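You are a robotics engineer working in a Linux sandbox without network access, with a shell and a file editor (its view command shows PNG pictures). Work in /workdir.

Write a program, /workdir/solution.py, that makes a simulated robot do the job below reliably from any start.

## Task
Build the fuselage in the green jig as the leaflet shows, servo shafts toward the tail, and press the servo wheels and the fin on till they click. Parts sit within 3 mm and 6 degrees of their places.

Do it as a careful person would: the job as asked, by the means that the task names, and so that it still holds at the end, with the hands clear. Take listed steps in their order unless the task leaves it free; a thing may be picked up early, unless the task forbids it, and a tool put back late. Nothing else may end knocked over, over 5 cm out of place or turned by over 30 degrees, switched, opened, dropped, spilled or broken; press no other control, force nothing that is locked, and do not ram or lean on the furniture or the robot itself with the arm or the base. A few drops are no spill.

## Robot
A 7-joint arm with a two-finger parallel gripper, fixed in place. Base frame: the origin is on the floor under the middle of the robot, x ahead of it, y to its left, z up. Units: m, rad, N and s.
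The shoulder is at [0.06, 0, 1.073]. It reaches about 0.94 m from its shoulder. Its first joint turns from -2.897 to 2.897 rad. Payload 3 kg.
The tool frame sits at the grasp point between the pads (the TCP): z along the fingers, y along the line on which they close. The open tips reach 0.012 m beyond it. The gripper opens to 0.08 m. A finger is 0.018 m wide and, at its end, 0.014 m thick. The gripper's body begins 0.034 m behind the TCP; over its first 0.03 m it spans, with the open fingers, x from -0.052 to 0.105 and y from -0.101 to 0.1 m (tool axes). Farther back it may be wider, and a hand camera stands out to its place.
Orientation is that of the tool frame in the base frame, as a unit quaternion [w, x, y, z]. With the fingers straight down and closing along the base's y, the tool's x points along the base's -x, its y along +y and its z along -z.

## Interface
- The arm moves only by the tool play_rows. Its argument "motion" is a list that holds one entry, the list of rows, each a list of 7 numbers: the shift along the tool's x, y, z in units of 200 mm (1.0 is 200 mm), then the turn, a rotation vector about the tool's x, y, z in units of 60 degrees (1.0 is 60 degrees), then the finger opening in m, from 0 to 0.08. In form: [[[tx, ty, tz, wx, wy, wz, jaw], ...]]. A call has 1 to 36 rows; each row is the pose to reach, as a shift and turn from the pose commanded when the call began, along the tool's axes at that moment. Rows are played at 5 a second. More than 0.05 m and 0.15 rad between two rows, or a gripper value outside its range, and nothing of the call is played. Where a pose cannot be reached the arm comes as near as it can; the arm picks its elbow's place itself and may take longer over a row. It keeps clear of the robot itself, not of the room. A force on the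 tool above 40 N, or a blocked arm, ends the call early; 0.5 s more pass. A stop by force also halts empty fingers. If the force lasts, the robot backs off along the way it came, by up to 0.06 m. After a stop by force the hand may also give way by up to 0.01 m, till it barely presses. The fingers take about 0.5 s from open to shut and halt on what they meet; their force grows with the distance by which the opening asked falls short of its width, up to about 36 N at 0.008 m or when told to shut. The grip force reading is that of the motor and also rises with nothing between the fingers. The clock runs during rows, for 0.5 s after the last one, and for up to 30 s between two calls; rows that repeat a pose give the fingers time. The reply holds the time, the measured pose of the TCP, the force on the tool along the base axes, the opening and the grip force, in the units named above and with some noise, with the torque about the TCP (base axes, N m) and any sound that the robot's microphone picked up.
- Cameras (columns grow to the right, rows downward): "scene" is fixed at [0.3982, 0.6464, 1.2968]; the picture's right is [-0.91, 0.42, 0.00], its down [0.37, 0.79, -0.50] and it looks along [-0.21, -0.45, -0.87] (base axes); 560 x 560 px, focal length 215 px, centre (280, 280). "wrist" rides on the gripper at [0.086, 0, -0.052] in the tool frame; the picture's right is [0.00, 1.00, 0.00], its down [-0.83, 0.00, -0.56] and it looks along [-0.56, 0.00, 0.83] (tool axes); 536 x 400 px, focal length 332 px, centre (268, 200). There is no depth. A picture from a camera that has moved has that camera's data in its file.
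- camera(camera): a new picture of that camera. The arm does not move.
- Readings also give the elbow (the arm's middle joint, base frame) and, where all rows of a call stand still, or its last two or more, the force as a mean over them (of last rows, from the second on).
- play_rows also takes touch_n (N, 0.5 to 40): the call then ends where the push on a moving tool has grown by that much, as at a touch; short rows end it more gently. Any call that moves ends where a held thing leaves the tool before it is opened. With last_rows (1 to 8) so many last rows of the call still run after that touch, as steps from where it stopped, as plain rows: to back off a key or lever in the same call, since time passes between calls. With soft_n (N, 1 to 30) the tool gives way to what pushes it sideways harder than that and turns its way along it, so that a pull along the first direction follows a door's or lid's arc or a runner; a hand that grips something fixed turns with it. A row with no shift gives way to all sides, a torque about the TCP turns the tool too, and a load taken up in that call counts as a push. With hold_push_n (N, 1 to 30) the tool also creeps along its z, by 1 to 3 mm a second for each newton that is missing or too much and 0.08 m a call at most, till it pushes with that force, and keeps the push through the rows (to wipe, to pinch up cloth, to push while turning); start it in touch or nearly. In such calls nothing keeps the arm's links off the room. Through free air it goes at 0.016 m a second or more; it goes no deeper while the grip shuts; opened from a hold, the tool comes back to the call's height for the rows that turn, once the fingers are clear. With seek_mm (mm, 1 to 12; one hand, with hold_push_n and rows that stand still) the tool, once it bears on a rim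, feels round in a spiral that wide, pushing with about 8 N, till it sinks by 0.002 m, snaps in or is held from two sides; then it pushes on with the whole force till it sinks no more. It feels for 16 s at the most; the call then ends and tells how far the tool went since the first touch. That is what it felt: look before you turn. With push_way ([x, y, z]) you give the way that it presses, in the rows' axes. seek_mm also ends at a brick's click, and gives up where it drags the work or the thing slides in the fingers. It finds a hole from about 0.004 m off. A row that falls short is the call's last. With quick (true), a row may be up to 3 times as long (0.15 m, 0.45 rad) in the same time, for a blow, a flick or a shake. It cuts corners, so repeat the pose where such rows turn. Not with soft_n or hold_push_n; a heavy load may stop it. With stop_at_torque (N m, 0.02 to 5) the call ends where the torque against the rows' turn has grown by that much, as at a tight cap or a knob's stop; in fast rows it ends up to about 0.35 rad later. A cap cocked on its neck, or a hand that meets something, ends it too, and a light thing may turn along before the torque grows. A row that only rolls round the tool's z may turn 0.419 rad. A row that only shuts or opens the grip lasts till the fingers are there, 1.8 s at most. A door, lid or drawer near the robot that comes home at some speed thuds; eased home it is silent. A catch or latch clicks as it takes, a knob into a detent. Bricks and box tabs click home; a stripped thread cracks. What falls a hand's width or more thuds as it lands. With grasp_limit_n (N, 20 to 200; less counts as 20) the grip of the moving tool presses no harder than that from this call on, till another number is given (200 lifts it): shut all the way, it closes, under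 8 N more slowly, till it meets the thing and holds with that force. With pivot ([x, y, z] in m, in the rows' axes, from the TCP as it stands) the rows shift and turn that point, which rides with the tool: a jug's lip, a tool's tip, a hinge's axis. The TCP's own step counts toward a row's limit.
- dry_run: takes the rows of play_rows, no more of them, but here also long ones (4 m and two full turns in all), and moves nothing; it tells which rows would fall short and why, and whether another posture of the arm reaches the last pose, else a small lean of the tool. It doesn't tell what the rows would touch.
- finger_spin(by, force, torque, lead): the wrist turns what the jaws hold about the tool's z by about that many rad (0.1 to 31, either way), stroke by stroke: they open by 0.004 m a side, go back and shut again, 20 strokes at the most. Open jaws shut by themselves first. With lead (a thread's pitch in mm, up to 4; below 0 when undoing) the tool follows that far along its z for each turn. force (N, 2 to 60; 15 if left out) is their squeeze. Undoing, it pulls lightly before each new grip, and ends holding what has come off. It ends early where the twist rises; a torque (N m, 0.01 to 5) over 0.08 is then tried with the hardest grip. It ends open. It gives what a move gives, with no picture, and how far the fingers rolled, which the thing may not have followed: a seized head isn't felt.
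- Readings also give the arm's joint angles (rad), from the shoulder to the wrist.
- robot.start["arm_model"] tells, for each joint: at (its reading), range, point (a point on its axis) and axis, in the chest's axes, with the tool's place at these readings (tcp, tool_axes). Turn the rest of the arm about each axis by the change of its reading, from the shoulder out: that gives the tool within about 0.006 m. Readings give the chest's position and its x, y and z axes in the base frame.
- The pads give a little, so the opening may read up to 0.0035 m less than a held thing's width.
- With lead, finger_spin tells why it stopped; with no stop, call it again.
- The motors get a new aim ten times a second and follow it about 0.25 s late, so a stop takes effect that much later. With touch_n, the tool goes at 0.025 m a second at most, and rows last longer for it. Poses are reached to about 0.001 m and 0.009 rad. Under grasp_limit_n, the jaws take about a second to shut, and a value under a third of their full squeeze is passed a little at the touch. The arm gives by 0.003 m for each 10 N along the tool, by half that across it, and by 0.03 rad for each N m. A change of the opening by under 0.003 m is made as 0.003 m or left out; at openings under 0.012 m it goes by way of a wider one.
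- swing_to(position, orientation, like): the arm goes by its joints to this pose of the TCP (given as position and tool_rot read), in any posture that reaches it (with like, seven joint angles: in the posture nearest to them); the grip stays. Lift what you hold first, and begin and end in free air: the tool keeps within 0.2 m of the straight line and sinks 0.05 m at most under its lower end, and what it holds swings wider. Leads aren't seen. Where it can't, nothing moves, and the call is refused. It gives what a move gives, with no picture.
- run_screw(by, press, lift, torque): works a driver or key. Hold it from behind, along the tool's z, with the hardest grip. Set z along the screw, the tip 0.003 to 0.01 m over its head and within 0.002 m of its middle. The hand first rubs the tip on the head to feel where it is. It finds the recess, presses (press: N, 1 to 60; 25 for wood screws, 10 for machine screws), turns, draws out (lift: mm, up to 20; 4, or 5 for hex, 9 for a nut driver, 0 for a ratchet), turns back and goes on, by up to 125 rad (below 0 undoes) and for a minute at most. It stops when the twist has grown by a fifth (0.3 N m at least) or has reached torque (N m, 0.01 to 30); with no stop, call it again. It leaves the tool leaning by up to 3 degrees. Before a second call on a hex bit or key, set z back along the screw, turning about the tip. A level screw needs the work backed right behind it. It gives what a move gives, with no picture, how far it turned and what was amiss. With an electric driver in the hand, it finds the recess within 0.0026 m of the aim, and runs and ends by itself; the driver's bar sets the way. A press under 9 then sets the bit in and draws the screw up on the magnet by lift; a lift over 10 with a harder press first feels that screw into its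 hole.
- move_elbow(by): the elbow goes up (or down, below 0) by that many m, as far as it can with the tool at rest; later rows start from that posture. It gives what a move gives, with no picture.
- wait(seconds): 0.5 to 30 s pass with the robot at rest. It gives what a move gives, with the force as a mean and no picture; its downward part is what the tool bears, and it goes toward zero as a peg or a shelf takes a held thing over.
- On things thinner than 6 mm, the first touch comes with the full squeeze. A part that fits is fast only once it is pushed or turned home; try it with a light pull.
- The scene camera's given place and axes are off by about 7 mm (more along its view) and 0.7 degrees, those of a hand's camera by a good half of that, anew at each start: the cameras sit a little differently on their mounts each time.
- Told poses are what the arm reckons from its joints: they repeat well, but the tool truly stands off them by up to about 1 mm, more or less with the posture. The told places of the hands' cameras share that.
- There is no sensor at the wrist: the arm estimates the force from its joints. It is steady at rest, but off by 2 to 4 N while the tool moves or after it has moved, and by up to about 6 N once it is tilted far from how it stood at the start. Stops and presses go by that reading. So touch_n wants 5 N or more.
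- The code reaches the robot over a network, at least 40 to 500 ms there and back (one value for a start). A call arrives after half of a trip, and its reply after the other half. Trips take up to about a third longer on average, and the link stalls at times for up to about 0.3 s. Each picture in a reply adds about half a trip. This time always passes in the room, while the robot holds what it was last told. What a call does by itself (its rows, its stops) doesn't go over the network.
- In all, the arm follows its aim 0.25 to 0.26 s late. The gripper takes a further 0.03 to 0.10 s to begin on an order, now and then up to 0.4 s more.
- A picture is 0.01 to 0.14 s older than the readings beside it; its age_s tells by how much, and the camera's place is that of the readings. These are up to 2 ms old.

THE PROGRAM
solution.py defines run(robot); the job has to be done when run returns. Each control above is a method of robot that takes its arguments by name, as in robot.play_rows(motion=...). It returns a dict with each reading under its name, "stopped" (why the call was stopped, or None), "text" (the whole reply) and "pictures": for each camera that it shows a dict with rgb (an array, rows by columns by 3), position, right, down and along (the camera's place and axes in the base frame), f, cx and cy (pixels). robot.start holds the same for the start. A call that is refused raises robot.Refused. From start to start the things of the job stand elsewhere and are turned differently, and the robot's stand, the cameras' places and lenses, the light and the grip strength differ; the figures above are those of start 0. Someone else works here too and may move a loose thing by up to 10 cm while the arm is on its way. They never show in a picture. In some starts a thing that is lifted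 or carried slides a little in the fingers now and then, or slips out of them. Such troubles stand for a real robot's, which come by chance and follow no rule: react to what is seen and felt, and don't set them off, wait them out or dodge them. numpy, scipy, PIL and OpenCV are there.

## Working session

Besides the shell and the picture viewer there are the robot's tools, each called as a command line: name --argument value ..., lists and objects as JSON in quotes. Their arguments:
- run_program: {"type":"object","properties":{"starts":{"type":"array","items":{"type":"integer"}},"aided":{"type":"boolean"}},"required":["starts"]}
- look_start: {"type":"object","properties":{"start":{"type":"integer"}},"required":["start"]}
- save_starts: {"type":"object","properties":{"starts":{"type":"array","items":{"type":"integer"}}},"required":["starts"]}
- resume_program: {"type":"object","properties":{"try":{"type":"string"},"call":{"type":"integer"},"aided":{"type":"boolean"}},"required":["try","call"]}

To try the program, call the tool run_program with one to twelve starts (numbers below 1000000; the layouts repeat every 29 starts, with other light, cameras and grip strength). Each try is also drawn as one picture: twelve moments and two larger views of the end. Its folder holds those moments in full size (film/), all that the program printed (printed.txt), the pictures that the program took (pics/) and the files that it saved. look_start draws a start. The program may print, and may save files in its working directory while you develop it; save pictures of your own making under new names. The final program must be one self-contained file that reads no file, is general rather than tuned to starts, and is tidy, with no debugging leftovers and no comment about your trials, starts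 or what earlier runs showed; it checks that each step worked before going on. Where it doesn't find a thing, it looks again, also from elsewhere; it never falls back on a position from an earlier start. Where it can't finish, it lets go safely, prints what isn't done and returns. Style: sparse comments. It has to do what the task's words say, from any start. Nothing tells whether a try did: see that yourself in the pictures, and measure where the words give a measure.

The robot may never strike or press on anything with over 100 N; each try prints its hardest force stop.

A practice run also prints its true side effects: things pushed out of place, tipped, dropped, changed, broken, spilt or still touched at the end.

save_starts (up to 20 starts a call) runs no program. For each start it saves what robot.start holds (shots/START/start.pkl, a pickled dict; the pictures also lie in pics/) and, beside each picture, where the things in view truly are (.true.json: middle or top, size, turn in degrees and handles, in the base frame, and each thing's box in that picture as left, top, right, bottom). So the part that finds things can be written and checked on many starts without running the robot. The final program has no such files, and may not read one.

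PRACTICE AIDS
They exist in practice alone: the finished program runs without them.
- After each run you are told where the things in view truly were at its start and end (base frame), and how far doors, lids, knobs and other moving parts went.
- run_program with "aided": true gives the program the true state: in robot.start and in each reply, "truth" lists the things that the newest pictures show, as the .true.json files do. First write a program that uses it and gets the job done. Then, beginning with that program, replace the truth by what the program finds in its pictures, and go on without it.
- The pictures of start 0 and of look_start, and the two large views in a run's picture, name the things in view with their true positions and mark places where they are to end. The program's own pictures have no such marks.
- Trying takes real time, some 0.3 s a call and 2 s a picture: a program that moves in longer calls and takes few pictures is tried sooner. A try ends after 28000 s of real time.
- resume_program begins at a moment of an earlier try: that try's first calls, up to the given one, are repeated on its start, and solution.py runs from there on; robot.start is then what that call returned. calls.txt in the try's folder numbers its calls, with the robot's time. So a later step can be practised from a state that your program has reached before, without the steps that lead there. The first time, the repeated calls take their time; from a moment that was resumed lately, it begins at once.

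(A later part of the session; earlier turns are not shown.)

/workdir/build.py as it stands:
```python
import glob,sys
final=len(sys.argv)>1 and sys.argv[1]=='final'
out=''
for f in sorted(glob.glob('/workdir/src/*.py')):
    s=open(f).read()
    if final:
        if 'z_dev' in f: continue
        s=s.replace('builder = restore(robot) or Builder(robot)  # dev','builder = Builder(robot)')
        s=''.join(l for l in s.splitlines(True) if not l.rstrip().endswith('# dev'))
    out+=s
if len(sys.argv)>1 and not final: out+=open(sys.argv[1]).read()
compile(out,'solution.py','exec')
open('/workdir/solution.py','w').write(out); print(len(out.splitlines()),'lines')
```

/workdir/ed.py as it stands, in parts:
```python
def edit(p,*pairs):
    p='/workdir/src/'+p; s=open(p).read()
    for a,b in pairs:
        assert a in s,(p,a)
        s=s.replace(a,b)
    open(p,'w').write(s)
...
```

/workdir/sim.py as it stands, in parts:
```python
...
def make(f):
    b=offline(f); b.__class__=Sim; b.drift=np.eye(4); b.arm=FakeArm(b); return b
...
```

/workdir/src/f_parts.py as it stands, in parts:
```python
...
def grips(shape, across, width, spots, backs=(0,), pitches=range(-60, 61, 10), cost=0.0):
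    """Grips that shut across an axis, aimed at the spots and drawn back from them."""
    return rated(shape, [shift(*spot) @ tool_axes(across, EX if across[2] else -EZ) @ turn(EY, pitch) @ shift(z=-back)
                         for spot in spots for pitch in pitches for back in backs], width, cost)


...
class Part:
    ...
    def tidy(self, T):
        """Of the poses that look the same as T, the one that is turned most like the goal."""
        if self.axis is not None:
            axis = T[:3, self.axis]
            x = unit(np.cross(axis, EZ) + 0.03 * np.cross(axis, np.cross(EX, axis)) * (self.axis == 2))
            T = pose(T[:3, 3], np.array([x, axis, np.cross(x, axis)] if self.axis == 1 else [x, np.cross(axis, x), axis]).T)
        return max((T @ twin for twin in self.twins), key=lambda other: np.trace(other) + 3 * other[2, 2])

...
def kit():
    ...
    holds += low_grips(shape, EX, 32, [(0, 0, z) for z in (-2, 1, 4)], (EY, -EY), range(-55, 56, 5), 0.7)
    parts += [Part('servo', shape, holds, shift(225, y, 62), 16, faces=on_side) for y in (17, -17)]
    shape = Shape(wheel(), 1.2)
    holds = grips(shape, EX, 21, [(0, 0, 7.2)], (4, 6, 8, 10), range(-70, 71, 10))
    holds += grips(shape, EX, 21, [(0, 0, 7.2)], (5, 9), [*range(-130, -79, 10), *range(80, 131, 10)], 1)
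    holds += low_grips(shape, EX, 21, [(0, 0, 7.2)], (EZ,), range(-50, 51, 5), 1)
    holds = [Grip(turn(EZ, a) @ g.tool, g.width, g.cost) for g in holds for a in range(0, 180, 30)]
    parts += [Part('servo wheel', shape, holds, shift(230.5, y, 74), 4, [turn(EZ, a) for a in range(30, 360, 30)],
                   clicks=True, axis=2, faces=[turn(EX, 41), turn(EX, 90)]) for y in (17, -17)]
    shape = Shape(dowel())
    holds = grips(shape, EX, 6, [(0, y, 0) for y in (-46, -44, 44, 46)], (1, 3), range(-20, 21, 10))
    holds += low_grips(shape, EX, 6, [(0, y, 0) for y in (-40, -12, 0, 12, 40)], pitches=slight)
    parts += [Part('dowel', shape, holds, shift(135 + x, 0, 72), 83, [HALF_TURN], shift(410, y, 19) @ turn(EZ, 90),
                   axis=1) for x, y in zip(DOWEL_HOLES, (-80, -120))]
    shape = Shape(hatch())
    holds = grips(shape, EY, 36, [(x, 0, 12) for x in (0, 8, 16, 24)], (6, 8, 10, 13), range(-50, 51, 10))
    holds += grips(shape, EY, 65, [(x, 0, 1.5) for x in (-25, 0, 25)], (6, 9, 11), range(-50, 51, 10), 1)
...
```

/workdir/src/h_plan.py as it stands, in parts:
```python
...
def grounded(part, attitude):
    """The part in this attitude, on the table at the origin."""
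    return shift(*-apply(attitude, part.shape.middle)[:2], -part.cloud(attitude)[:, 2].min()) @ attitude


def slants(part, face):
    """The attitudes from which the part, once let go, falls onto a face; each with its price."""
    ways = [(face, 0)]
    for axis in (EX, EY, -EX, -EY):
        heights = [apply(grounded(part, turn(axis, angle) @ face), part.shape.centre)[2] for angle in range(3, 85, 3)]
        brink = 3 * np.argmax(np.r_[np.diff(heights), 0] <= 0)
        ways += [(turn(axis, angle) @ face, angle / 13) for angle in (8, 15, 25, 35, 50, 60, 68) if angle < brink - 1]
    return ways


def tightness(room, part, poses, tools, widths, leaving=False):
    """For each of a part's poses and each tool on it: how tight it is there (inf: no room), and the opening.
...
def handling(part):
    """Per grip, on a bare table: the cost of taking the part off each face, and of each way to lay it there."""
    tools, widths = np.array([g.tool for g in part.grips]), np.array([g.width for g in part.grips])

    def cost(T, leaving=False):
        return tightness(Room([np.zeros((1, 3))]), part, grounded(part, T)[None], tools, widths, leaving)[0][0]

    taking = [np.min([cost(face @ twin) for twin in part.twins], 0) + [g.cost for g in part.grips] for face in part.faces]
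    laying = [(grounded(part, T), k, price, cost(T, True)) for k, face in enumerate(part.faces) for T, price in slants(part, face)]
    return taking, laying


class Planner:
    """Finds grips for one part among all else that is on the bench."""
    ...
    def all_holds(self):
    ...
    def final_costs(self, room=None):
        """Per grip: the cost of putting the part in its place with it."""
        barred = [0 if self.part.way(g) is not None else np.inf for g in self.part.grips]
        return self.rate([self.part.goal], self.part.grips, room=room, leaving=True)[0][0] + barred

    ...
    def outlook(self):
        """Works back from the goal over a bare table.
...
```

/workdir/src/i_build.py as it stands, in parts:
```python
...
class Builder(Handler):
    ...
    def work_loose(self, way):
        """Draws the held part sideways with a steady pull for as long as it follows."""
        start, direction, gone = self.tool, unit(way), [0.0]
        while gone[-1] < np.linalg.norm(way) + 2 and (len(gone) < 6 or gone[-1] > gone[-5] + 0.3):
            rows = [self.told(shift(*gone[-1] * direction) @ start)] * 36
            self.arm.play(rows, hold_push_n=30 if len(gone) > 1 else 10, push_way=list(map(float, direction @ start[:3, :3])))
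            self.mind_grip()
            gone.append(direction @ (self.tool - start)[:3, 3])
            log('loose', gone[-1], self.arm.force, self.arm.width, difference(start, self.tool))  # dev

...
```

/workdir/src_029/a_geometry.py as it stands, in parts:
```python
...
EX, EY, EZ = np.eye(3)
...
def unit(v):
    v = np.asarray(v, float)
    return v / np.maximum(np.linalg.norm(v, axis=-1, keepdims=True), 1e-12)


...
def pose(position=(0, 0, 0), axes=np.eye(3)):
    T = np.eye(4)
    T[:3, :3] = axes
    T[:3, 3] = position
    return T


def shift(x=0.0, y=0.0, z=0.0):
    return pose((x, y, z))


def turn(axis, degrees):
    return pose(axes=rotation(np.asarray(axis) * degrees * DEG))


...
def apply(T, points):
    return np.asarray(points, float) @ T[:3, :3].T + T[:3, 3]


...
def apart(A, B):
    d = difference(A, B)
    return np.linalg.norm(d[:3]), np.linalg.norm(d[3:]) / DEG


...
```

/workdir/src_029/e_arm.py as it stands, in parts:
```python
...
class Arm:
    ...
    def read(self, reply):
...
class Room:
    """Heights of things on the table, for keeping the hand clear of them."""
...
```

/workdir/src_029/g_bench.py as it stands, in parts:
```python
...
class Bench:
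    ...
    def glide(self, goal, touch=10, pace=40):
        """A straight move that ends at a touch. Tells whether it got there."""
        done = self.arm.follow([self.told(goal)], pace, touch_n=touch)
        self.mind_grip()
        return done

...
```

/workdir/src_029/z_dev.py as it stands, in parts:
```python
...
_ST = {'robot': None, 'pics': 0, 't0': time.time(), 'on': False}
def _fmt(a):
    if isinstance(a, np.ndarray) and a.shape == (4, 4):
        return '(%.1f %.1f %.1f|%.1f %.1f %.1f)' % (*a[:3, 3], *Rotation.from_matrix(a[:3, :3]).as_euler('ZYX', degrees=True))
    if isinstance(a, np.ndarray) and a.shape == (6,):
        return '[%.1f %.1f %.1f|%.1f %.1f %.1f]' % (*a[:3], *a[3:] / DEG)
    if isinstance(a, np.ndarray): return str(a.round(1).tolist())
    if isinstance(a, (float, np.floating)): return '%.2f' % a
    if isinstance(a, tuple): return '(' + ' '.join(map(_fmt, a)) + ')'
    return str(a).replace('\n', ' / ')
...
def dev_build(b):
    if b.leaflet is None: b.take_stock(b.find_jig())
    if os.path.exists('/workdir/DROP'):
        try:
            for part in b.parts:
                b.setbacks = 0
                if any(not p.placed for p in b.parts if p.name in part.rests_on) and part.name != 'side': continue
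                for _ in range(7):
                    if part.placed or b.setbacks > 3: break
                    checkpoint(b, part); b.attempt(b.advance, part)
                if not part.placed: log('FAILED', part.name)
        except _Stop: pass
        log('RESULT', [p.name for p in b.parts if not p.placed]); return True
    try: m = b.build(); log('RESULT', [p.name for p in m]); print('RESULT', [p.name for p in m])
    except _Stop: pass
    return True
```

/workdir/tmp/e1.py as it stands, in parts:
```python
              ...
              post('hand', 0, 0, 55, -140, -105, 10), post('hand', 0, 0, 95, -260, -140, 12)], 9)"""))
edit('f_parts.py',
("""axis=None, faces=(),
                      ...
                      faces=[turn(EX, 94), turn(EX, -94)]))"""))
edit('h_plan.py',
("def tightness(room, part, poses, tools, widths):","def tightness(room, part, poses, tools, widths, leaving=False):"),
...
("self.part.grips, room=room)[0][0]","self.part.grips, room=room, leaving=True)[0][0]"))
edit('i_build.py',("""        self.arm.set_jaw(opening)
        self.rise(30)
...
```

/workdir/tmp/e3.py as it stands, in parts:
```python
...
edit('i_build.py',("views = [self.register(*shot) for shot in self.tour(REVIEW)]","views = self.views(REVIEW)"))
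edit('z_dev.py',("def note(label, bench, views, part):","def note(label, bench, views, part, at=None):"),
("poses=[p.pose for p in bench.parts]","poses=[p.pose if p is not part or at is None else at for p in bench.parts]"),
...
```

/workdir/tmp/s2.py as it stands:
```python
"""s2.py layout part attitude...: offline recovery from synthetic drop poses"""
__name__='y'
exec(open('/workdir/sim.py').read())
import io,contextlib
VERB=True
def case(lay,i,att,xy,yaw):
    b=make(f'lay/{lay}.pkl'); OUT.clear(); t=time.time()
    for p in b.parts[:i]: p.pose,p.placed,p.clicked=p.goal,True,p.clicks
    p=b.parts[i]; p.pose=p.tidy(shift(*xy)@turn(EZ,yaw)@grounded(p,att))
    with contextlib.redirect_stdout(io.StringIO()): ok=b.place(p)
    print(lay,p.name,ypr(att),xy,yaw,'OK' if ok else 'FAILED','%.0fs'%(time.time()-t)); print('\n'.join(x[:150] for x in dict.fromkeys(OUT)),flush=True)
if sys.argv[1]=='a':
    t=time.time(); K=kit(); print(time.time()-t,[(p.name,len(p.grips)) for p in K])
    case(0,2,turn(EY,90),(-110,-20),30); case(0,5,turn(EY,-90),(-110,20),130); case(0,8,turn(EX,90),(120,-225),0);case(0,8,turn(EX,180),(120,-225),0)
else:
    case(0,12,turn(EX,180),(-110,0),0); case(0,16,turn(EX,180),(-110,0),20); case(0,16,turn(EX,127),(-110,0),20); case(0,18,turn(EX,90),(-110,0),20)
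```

```bash
cd /workdir && python3 - <<'EOF'
from ed import *
edit('i_build.py',("""        \"\"\"Draws the held part sideways with a steady pull for as long as it follows.\"\"\"
        start, direction, gone = self.tool, unit(way), [0.0]
""","""        \"\"\"Draws the held part sideways, with a steady pull if need be, for as long as it follows.\"\"\"
        start, direction, gone = self.tool, unit(way), [0.0]
        if self.glide(shift(*way) @ start, 12, 2):
            return
"""),("hold_push_n=30 if len(gone) > 1 else 10,","hold_push_n=30,"))
EOF
python3 build.py
cat > tmp/s3.py <<'EOF'
import sys; A=sys.argv[1:]; sys.argv=['x','none']
exec(open('/workdir/tmp/s2.py').read().split("if sys.argv[1]")[0])
np.set_printoptions(suppress=True,precision=1,linewidth=200)
def probe(lay,i,att,xy,yaw):
    b=make(f'lay/{lay}.pkl')
    for p in b.parts[:i]: p.pose,p.placed,p.clicked=p.goal,True,p.clicks
    p=b.parts[i]; p.pose=p.tidy(shift(*xy)@turn(EZ,yaw)@grounded(p,att))
    pl=Planner(b,p); H=pl.all_holds(); lay_,ahead=pl.outlook(); tk,ly=handling(p)
    tools=np.array([g.tool for g in p.grips]); w=np.array([g.width for g in p.grips])
    bare=np.min([tightness(Room([np.zeros((1,3))]),p,(p.pose@tw)[None],tools,w)[0][0] for tw in p.twins],0)
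    print(p.name,'centre',p.shape.centre,'holds',len(H),'bare',np.isfinite(bare).sum(),'bare&ahead',np.isfinite(bare+ahead).sum(),'final',np.isfinite(pl.final_costs(pl.later)).sum(),'taking',[np.isfinite(t).sum() for t in tk],'taking&ahead',[np.isfinite(t+ahead).sum() for t in tk])
    print('  layings',[(k,round(pr*13),int(np.isfinite(c).sum()),int(np.isfinite(c+bare).sum())) for T,k,pr,c in ly])
    print('  bare pitches',sorted({(p.grips[k].width,int(round(math.degrees(math.acos(-(p.pose@tools[k])[2,2]))*np.sign((p.pose@tools[k])[2,0])))) for k in np.flatnonzero(np.isfinite(bare))}))
for a in A: eval('probe(%s)'%a)
EOF
export OMP_NUM_THREADS=1 PYTHONWARNINGS=ignore; python3 tmp/s3.py "0,12,turn(EX,180),(-90,0),0" "0,16,turn(EX,127),(-90,0),20" "0,18,turn(EX,-94),(-90,0),20" "0,8,turn(EX,150),(-90,0),90" | sed 's/np.int64//g; s/np.float64//g'
```

```text
2561 lines
servo wheel centre [-0.  -0.   6.3] holds 384 bare 408 bare&ahead 2 final 389 taking [(156), (424), (432)] taking&ahead [(156), (318), (128)]
  layings [(0, 0, 156, 0), (0, 8, 80, 0), (0, 15, 48, 0), (0, 25, 40, 0), (0, 8, 80, 0), (0, 15, 48, 0), (0, 25, 40, 0), (0, 8, 80, 0), (0, 15, 48, 0), (0, 25, 40, 0), (0, 8, 80, 0), (0, 15, 48, 0), (0, 25, 40, 0), (1, 0, 34, 0), (1, 8, 42, 0), (1, 15, 43, 0), (1, 25, 44, 0), (1, 35, 42, 0), (1, 8, 10, 0), (1, 15, 18, 0), (1, 25, 22, 0), (1, 35, 8, 0), (1, 50, 41, 0), (1, 60, 16, 0), (1, 68, 6, 0), (1, 8, 10, 0), (1, 15, 18, 0), (1, 25, 22, 0), (1, 35, 8, 0), (1, 50, 41, 0), (1, 60, 16, 0), (1, 68, 6, 0), (2, 0, 36, 0), (2, 8, 37, 2)]
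  bare pitches [(21, -30), (21, -25), (21, -20), (21, -15), (21, -10), (21, -5), (21, 0), (21, 5), (21, 10), (21, 15), (21, 20), (21, 25), (21, 30), (21, 35), (21, 40), (21, 45), (21, 50)]
hatch centre [ 3.  -0.   5.4] holds 0 bare 24 bare&ahead 24 final 166 taking [(326), (99), (164)] taking&ahead [(326), (99), (164)]
  layings [(0, 0, 326, 0), (0, 8, 280, 0), (0, 15, 264, 0), (0, 25, 224, 0), (0, 35, 38, 0), (0, 50, 0, 0), (0, 60, 0, 0), (0, 68, 0, 0), (0, 8, 397, 0), (0, 15, 393, 0), (0, 25, 365, 0), (0, 35, 335, 0), (0, 50, 283, 0), (0, 60, 244, 0), (0, 68, 204, 0), (0, 8, 280, 0), (0, 15, 264, 0), (0, 25, 224, 0), (0, 35, 38, 0), (0, 50, 0, 0), (0, 60, 0, 0), (0, 68, 0, 0), (0, 8, 401, 0), (0, 15, 393, 0), (0, 25, 368, 0), (0, 35, 335, 0), (0, 50, 292, 0), (0, 60, 252, 0), (0, 68, 211, 0), (1, 0, 93, 0), (1, 8, 80, 0), (1, 15, 47, 0), (1, 25, 0, 0), (1, 35, 0, 0), (1, 8, 80, 0), (1, 15, 47, 0), (1, 25, 0, 0), (1, 35, 0, 0), (1, 8, 82, 0), (1, 15, 84, 0), (2, 0, 164, 24), (2, 8, 164, 24), (2, 15, 159, 24), (2, 25, 56, 24), (2, 35, 45, 24), (2, 8, 164, 24), (2, 15, 159, 23), (2, 25, 56, 22), (2, 35, 45, 17), (2, 8, 164, 22), (2, 15, 162, 22), (2, 25, 159, 22), (2, 35, 143, 19), (2, 50, 97, 0)]
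  bare pitches [(72, -53), (72, -43), (72, -33), (72, -23), (72, 23), (72, 33), (72, 43), (72, 53)]
fin centre [ 6.  -0.  26.7] holds 25 bare 166 bare&ahead 166 final 92 taking [(114), (166), (166)] taking&ahead [(114), (166), (166)]
  layings [(0, 0, 114, 0), (0, 8, 107, 0), (0, 8, 52, 0), (0, 15, 52, 0), (0, 25, 51, 0), (0, 8, 107, 3), (0, 8, 74, 0), (0, 15, 52, 0), (0, 25, 52, 0), (0, 35, 44, 0), (1, 0, 166, 0), (1, 8, 339, 0), (1, 15, 338, 0), (1, 25, 313, 0), (1, 35, 284, 0), (1, 50, 237, 0), (1, 60, 200, 0), (1, 68, 180, 3), (1, 8, 90, 0), (1, 15, 34, 0), (1, 25, 2, 0), (1, 35, 0, 0), (1, 50, 0, 0), (1, 60, 0, 0), (1, 68, 0, 0), (1, 8, 189, 0), (1, 15, 222, 0), (1, 25, 255, 0), (1, 35, 235, 0), (1, 50, 185, 0), (1, 60, 145, 0), (1, 68, 113, 0), (1, 8, 79, 0), (1, 15, 18, 0), (1, 25, 0, 0), (1, 35, 0, 0), (1, 50, 0, 0), (1, 60, 0, 0), (1, 68, 0, 0), (2, 0, 166, 166), (2, 8, 189, 154), (2, 15, 222, 148), (2, 25, 255, 130), (2, 35, 235, 108), (2, 50, 185, 71), (2, 60, 145, 47), (2, 68, 113, 30), (2, 8, 90, 90), (2, 15, 34, 34), (2, 25, 2, 2), (2, 35, 0, 0), (2, 50, 0, 0), (2, 60, 0, 0), (2, 68, 0, 0), (2, 8, 339, 162), (2, 15, 338, 159), (2, 25, 313, 150), (2, 35, 284, 139), (2, 50, 237, 115), (2, 60, 200, 87), (2, 68, 180, 59), (2, 8, 79, 79), (2, 15, 18, 18), (2, 25, 0, 0), (2, 35, 0, 0), (2, 50, 0, 0), (2, 60, 0, 0), (2, 68, 0, 0)]
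  bare pitches [(53.5, -34), (53.5, -31), (53.5, -29), (53.5, -26), (53.5, -24), (53.5, -21), (53.5, -19), (53.5, -16), (53.5, -14), (53.5, -11), (53.5, -9), (53.5, -6), (53.5, -4), (53.5, -1), (53.5, 1), (53.5, 4), (53.5, 6), (53.5, 9), (53.5, 11), (53.5, 14), (53.5, 16), (53.5, 19), (53.5, 21), (53.5, 24), (53.5, 26), (53.5, 29), (53.5, 31), (53.5, 34), (53.5, 36), (53.5, 39), (53.5, 41), (53.5, 44), (53.5, 46), (53.5, 49)]
boom centre [13.9  0.   0.8] holds 10 bare 57 bare&ahead 32 final 381 taking [(448), (178), (178)] taking&ahead [(448), (178), (178)]
  layings [(0, 0, 448, 0), (0, 8, 266, 0), (0, 15, 132, 0), (0, 25, 45, 0), (0, 35, 48, 0), (0, 8, 920, 0), (0, 15, 913, 0), (0, 25, 891, 0), (0, 35, 836, 0), (0, 50, 673, 0), (0, 60, 536, 0), (0, 68, 398, 0), (0, 8, 266, 0), (0, 15, 132, 0), (0, 25, 45, 0), (0, 35, 48, 0), (0, 8, 832, 0), (0, 15, 855, 0), (0, 25, 838, 0), (0, 35, 752, 0), (0, 50, 577, 0), (0, 60, 431, 0), (0, 68, 290, 0), (1, 0, 178, 17), (1, 8, 136, 19), (1, 15, 101, 18), (1, 25, 46, 26), (1, 8, 211, 21), (1, 15, 214, 23), (1, 25, 212, 19), (1, 35, 197, 17), (1, 50, 143, 0), (1, 60, 124, 0), (1, 68, 101, 0), (1, 8, 181, 19), (1, 15, 186, 19), (1, 25, 185, 19), (1, 35, 165, 19), (1, 50, 101, 0), (1, 60, 69, 0), (1, 68, 43, 0), (2, 0, 178, 0), (2, 8, 211, 0), (2, 15, 214, 2), (2, 25, 212, 0), (2, 35, 197, 0), (2, 50, 143, 0), (2, 60, 124, 0), (2, 68, 101, 0), (2, 8, 136, 0), (2, 15, 101, 0), (2, 25, 46, 3), (2, 8, 181, 0), (2, 15, 186, 0), (2, 25, 185, 0), (2, 35, 165, 0), (2, 50, 101, 0), (2, 60, 69, 0), (2, 68, 43, 0)]
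  bare pitches [(10, -30), (10, 30), (14, -40), (14, -30), (14, -20), (14, -10), (14, 0), (14, 10), (14, 20), (14, 30), (14, 40), (14, 50), (14, 60)]
```

```bash
cd /workdir && python3 - <<'EOF'
from ed import *
edit('h_plan.py',("""    laying = [(grounded(part, T), k, price, cost(T, True)) for k, face in enumerate(part.faces) for T, price in slants(part, face)]
    return taking, laying""","""    laying = [(shift(z=height) @ grounded(part, T), k, price + height / 3) for k, face in enumerate(part.faces)
              for T, price in slants(part, face) for height in ((0, 4, 9) if part.size < 25 and price < 1 else (0,))]
    return taking, [(T, k, price, cost(T, True)) for T, k, price in laying]"""),
("part, grounded(part, T)[None], tools, widths, leaving)","part, T[None], tools, widths, leaving)"),
("[cost(face @ twin) for twin in part.twins]","[cost(grounded(part, face @ twin)) for twin in part.twins]"))
edit('z_dev.py',("> 4000:","> 6000:"))
EOF
python3 build.py; cat > tmp/s4.py <<'EOF'
import sys; A=sys.argv[1]; sys.argv=['x','none']
exec(open('/workdir/tmp/s2.py').read().split("if sys.argv[1]")[0])
if A=='a':
    case(0,12,turn(EX,180),(-90,0),0); case(1,12,turn(EX,180),(490,-150),0); case(2,13,shift(z=4)@turn(EX,180),(510,100),0);case(2,13,turn(EX,90),(300,-150),30)
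else:
    case(0,16,turn(EX,127),(300,-170),20); case(0,18,turn(EX,-94),(300,-150),120); case(0,8,turn(EX,150),(120,160),0);
EOF
export OMP_NUM_THREADS=1 PYTHONWARNINGS=ignore; (timeout 550 python3 tmp/s4.py a > tmp/a.txt 2>&1 &  timeout 550 python3 tmp/s4.py b > tmp/b.txt 2>&1; wait); cat tmp/a.txt tmp/b.txt
```

```text
2562 lines
0 servo wheel (0.0 0.0 0.0 | 0.0 0.0 180.0) (-90, 0) 0 FAILED 30s
   TROUBLE the servo wheel cannot be gripped 
1 servo wheel (0.0 0.0 0.0 | 0.0 0.0 180.0) (490, -150) 0 OK 23s
   aside tailplane (-80.0 -125.0 13.9|180.0 0.0 -8.0) (0.0 -2.1 7.7|-90.0 15.0 180.0) 58 72.00 72.00 False 5.11
   aside servo wheel (433.9 132.2 20.6|-60.0 0.0 98.0) (0.0 2.1 -6.4|-90.0 45.0 0.0) 21 35.00 35.00 False 17.54
   aside servo wheel (447.6 128.5 2.7|-120.0 0.0 41.0) (0.0 9.4 10.6|-90.0 -70.0 180.0) 21 35.00 35.00 False 6.18
   plan servo wheel (230.5 17.0 74.0|0.0 0.0 0.0) (0.0 3.4 16.6|90.0 20.0 180.0) 21 35.00 35.00 False 1.81
2 servo wheel (0.0 0.0 4.0 | 0.0 0.0 180.0) (510, 100) 0 OK 24s
   aside hatch (-95.0 -125.0 5.0|0.0 0.0 0.0) (0.0 0.0 18.0|0.0 0.0 180.0) 36 50.00 50.00 False 2.66
   aside servo wheel (119.5 -155.0 11.6|-90.0 0.0 98.0) (0.0 3.4 -6.2|-90.0 50.0 0.0) 21 35.00 35.00 False 15.73
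   aside servo wheel (88.0 -155.0 2.7|-90.0 0.0 41.0) (0.0 8.7 12.2|90.0 60.0 180.0) 21 35.00 35.00 False 6.72
   plan servo wheel (230.5 -17.0 74.0|0.0 0.0 0.0) (0.0 3.4 16.6|90.0 20.0 180.0) 21 35.00 35.00 False 1.81
2 servo wheel (0.0 0.0 0.0 | 0.0 0.0 90.0) (300, -150) 30 OK 12s
   aside servo wheel (-63.5 -137.4 2.7|-30.0 0.0 41.0) (0.0 9.4 10.6|-90.0 -70.0 180.0) 21 35.00 35.00 False 7.46
   ! unreachable (303.1 -155.3 49.9 | -60.0 20.0 180.0) q4 2.75
   plan servo wheel (230.5 -17.0 74.0|0.0 0.0 0.0) (-2.0 3.5 14.1|-60.0 -30.0 180.0) 21 35.00 35.00 False 2.13
0 hatch (0.0 0.0 0.0 | 0.0 0.0 127.0) (300, -170) 20 OK 14s
   aside hatch (-80.0 -125.0 22.7|90.0 0.0 180.0) (0.0 4.8 -15.7|90.0 -20.0 0.0) 72 80.00 80.00 False 21.84
   aside hatch (137.2 -165.8 41.0|30.0 70.0 180.0) (-2.5 0.0 -2.8|180.0 -30.0 0.0) 65 79.00 79.00 False 15.72
   aside hatch (-65.0 -168.8 10.0|-90.0 8.0 0.0) (-10.0 0.0 20.4|180.0 50.0 180.0) 36 78.00 50.00 False 8.54
   plan hatch (39.3 0.0 61.0|0.0 0.0 0.0) (0.0 0.0 20.0|0.0 0.0 180.0) 36 50.00 50.00 False 0.35
0 fin (0.0 0.0 0.0 | 0.0 0.0 -94.0) (300, -150) 120 OK 16s
   aside fin (-68.8 -195.9 7.8|0.0 0.0 -94.0) (2.8 -8.8 9.2|-90.0 -75.0 0.0) 53.50 67.50 67.50 False 14.76
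   aside fin (-38.8 -210.9 7.8|0.0 0.0 -94.0) (2.8 -9.0 10.4|-90.0 -85.0 0.0) 53.50 67.50 67.50 False 14.12
   aside fin (-91.2 -194.3 1.0|180.0 0.0 -8.0) (2.8 -11.8 15.5|90.0 -60.0 180.0) 53.50 67.50 67.50 False 9.45
   plan fin (465.0 0.0 55.0|0.0 0.0 0.0) (8.0 0.0 53.0|180.0 0.0 180.0) 4 18.00 18.00 False 0.48
0 boom (0.0 0.0 0.0 | 0.0 0.0 150.0) (120, 160) 0 OK 26s
   aside boom (-85.2 -53.0 13.7|120.0 0.0 105.0) (-60.0 17.9 -6.5|-90.0 70.0 -0.0) 14 28.00 28.00 False 19.67
   aside boom (-80.0 86.6 47.0|-90.0 15.0 0.0) (-60.0 17.3 10.0|90.0 60.0 180.0) 14 28.00 28.00 False 13.90
   no low way
   plan boom (330.0 0.0 43.0|0.0 0.0 0.0) (6.4 0.0 7.9|180.0 -10.0 180.0) 10 24.00 24.00 False 1.47
```

```bash
cd /workdir && python3 - <<'EOF'
from ed import *
edit('h_plan.py',("""    ways = [(face, 0)]
    for axis in (EX, EY, -EX, -EY):
        heights = [apply(grounded(part, turn(axis, angle) @ face), part.shape.centre)[2] for angle in range(3, 85, 3)]
        brink = 3 * np.argmax(np.r_[np.diff(heights), 0] <= 0)
        ways += [(turn(axis, angle) @ face, angle / 13) for angle in (8, 15, 25, 35, 50, 60, 68) if angle < brink - 1]
    return ways""","""    def height(T):
        return apply(grounded(part, T), part.shape.centre)[2]

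    ways = [face]
    for axis in (EX, EY, -EX, -EY):
        brink = 3 * np.argmax(np.r_[np.diff([height(turn(axis, angle) @ face) for angle in range(3, 85, 3)]), 0] <= 0)
        ways += [turn(axis, angle) @ face for angle in (8, 15, 25, 35, 50, 60, 68) if angle < brink - 1]
    return [(T, apart(face, T)[1] / 15 + max(height(T) - height(face), 0) / 6) for T in ways]"""))
edit('f_parts.py',("faces=[turn(EX, 41), turn(EX, 90)]","faces=[turn(EX, a) for a in (41, 90, 180)]"))
edit('z_dev.py',("for _ in range(7):","for _ in range(9):"),("def _fmt(a):","import warnings; warnings.simplefilter('ignore')\ndef _fmt(a):"))
EOF
python3 build.py; export OMP_NUM_THREADS=1 PYTHONWARNINGS=ignore; (timeout 550 python3 tmp/s4.py a > tmp/a.txt 2>&1 &  timeout 550 python3 tmp/s4.py b > tmp/b.txt 2>&1; wait); cat tmp/a.txt tmp/b.txt | cut -c1-100; echo '(n==0)*(1.0 if i>=12 else 0.45 if i>=8 else 0)' > DROP
```

```text
2565 lines
0 servo wheel (0.0 0.0 0.0 | 0.0 0.0 180.0) (-90, 0) 0 OK 33s
   aside servo wheel (-80.0 -200.0 9.0|-120.0 0.0 180.0) (0.0 0.0 -3.6|120.0 0.0 0.0) 21 35.00 35.00
   aside servo wheel (-20.0 -195.5 11.6|0.0 0.0 98.0) (0.0 3.4 -6.2|-90.0 50.0 0.0) 21 35.00 35.00 F
   plan servo wheel (230.5 17.0 74.0|0.0 0.0 0.0) (6.0 3.5 11.2|30.0 60.0 180.0) 21 35.00 35.00 Fals
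1 servo wheel (0.0 0.0 0.0 | 0.0 0.0 180.0) (490, -150) 0 OK 31s
   aside tailplane (-80.0 -110.0 2.0|-150.0 0.0 0.0) (0.0 6.8 12.0|-90.0 10.0 180.0) 58 72.00 72.00 
   aside servo wheel (485.5 160.0 20.6|90.0 0.0 98.0) (0.0 2.1 -6.4|-90.0 45.0 0.0) 21 35.00 35.00 F
   plan servo wheel (230.5 17.0 74.0|0.0 0.0 0.0) (3.8 6.6 13.6|60.0 50.0 180.0) 21 35.00 35.00 Fals
2 servo wheel (0.0 0.0 4.0 | 0.0 0.0 180.0) (510, 100) 0 OK 26s
   aside hatch (-95.0 -110.0 5.0|30.0 0.0 0.0) (0.0 0.0 18.0|0.0 0.0 180.0) 36 50.00 50.00 False 2.6
   aside servo wheel (164.5 -155.0 11.6|-90.0 0.0 98.0) (0.0 3.4 -6.2|-90.0 50.0 0.0) 21 35.00 35.00
   plan servo wheel (230.5 -17.0 74.0|0.0 0.0 0.0) (3.2 5.6 14.9|60.0 40.0 180.0) 21 35.00 35.00 Fal
2 servo wheel (0.0 0.0 0.0 | 0.0 0.0 90.0) (300, -150) 30 OK 18s
   aside servo wheel (-32.4 -138.5 2.7|-60.0 0.0 41.0) (0.0 9.4 10.6|-90.0 -70.0 180.0) 21 35.00 35.
   ! unreachable (303.1 -155.3 49.9 | -60.0 20.0 180.0) q4 2.75
   plan servo wheel (230.5 -17.0 74.0|0.0 0.0 0.0) (2.0 3.5 14.1|60.0 30.0 -180.0) 21 35.00 35.00 Fa
0 hatch (0.0 0.0 0.0 | 0.0 0.0 127.0) (300, -170) 20 OK 18s
   aside hatch (-80.0 -125.0 22.7|90.0 0.0 180.0) (0.0 4.8 -15.7|90.0 -20.0 0.0) 72 80.00 80.00 Fals
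   aside hatch (137.2 -165.8 41.0|30.0 70.0 180.0) (-2.5 0.0 -2.8|180.0 -30.0 0.0) 65 79.00 79.00 Fa
   aside hatch (-65.0 -168.8 10.0|-90.0 8.0 0.0) (-10.0 0.0 20.4|180.0 50.0 180.0) 36 78.00 50.00 Fa
   plan hatch (39.3 0.0 61.0|0.0 0.0 0.0) (0.0 0.0 20.0|0.0 0.0 180.0) 36 50.00 50.00 False 0.35
0 fin (0.0 0.0 0.0 | 0.0 0.0 -94.0) (300, -150) 120 OK 16s
   aside fin (-68.8 -195.9 7.8|0.0 0.0 -94.0) (2.8 -8.8 9.2|-90.0 -75.0 0.0) 53.50 67.50 67.50 False
   aside fin (-38.8 -210.9 7.8|0.0 0.0 -94.0) (2.8 -9.0 10.4|-90.0 -85.0 0.0) 53.50 67.50 67.50 Fals
   aside fin (-91.2 -194.3 1.0|180.0 0.0 -8.0) (2.8 -11.8 15.5|90.0 -60.0 180.0) 53.50 67.50 67.50 F
   plan fin (465.0 0.0 55.0|0.0 0.0 0.0) (8.0 0.0 53.0|180.0 0.0 180.0) 4 18.00 18.00 False 0.48
0 boom (0.0 0.0 0.0 | 0.0 0.0 150.0) (120, 160) 0 OK 29s
   aside boom (-99.9 -67.8 14.3|120.0 0.0 115.0) (-60.0 16.9 -6.2|-90.0 70.0 -0.0) 14 28.00 28.00 Fa
   aside boom (-91.9 -78.2 12.0|-60.0 0.0 35.0) (-60.0 17.9 6.5|-90.0 -70.0 180.0) 14 28.00 28.00 Fa
   plan boom (330.0 0.0 43.0|0.0 0.0 0.0) (35.0 0.0 6.0|180.0 0.0 180.0) 10 24.00 24.00 False 1.14
```

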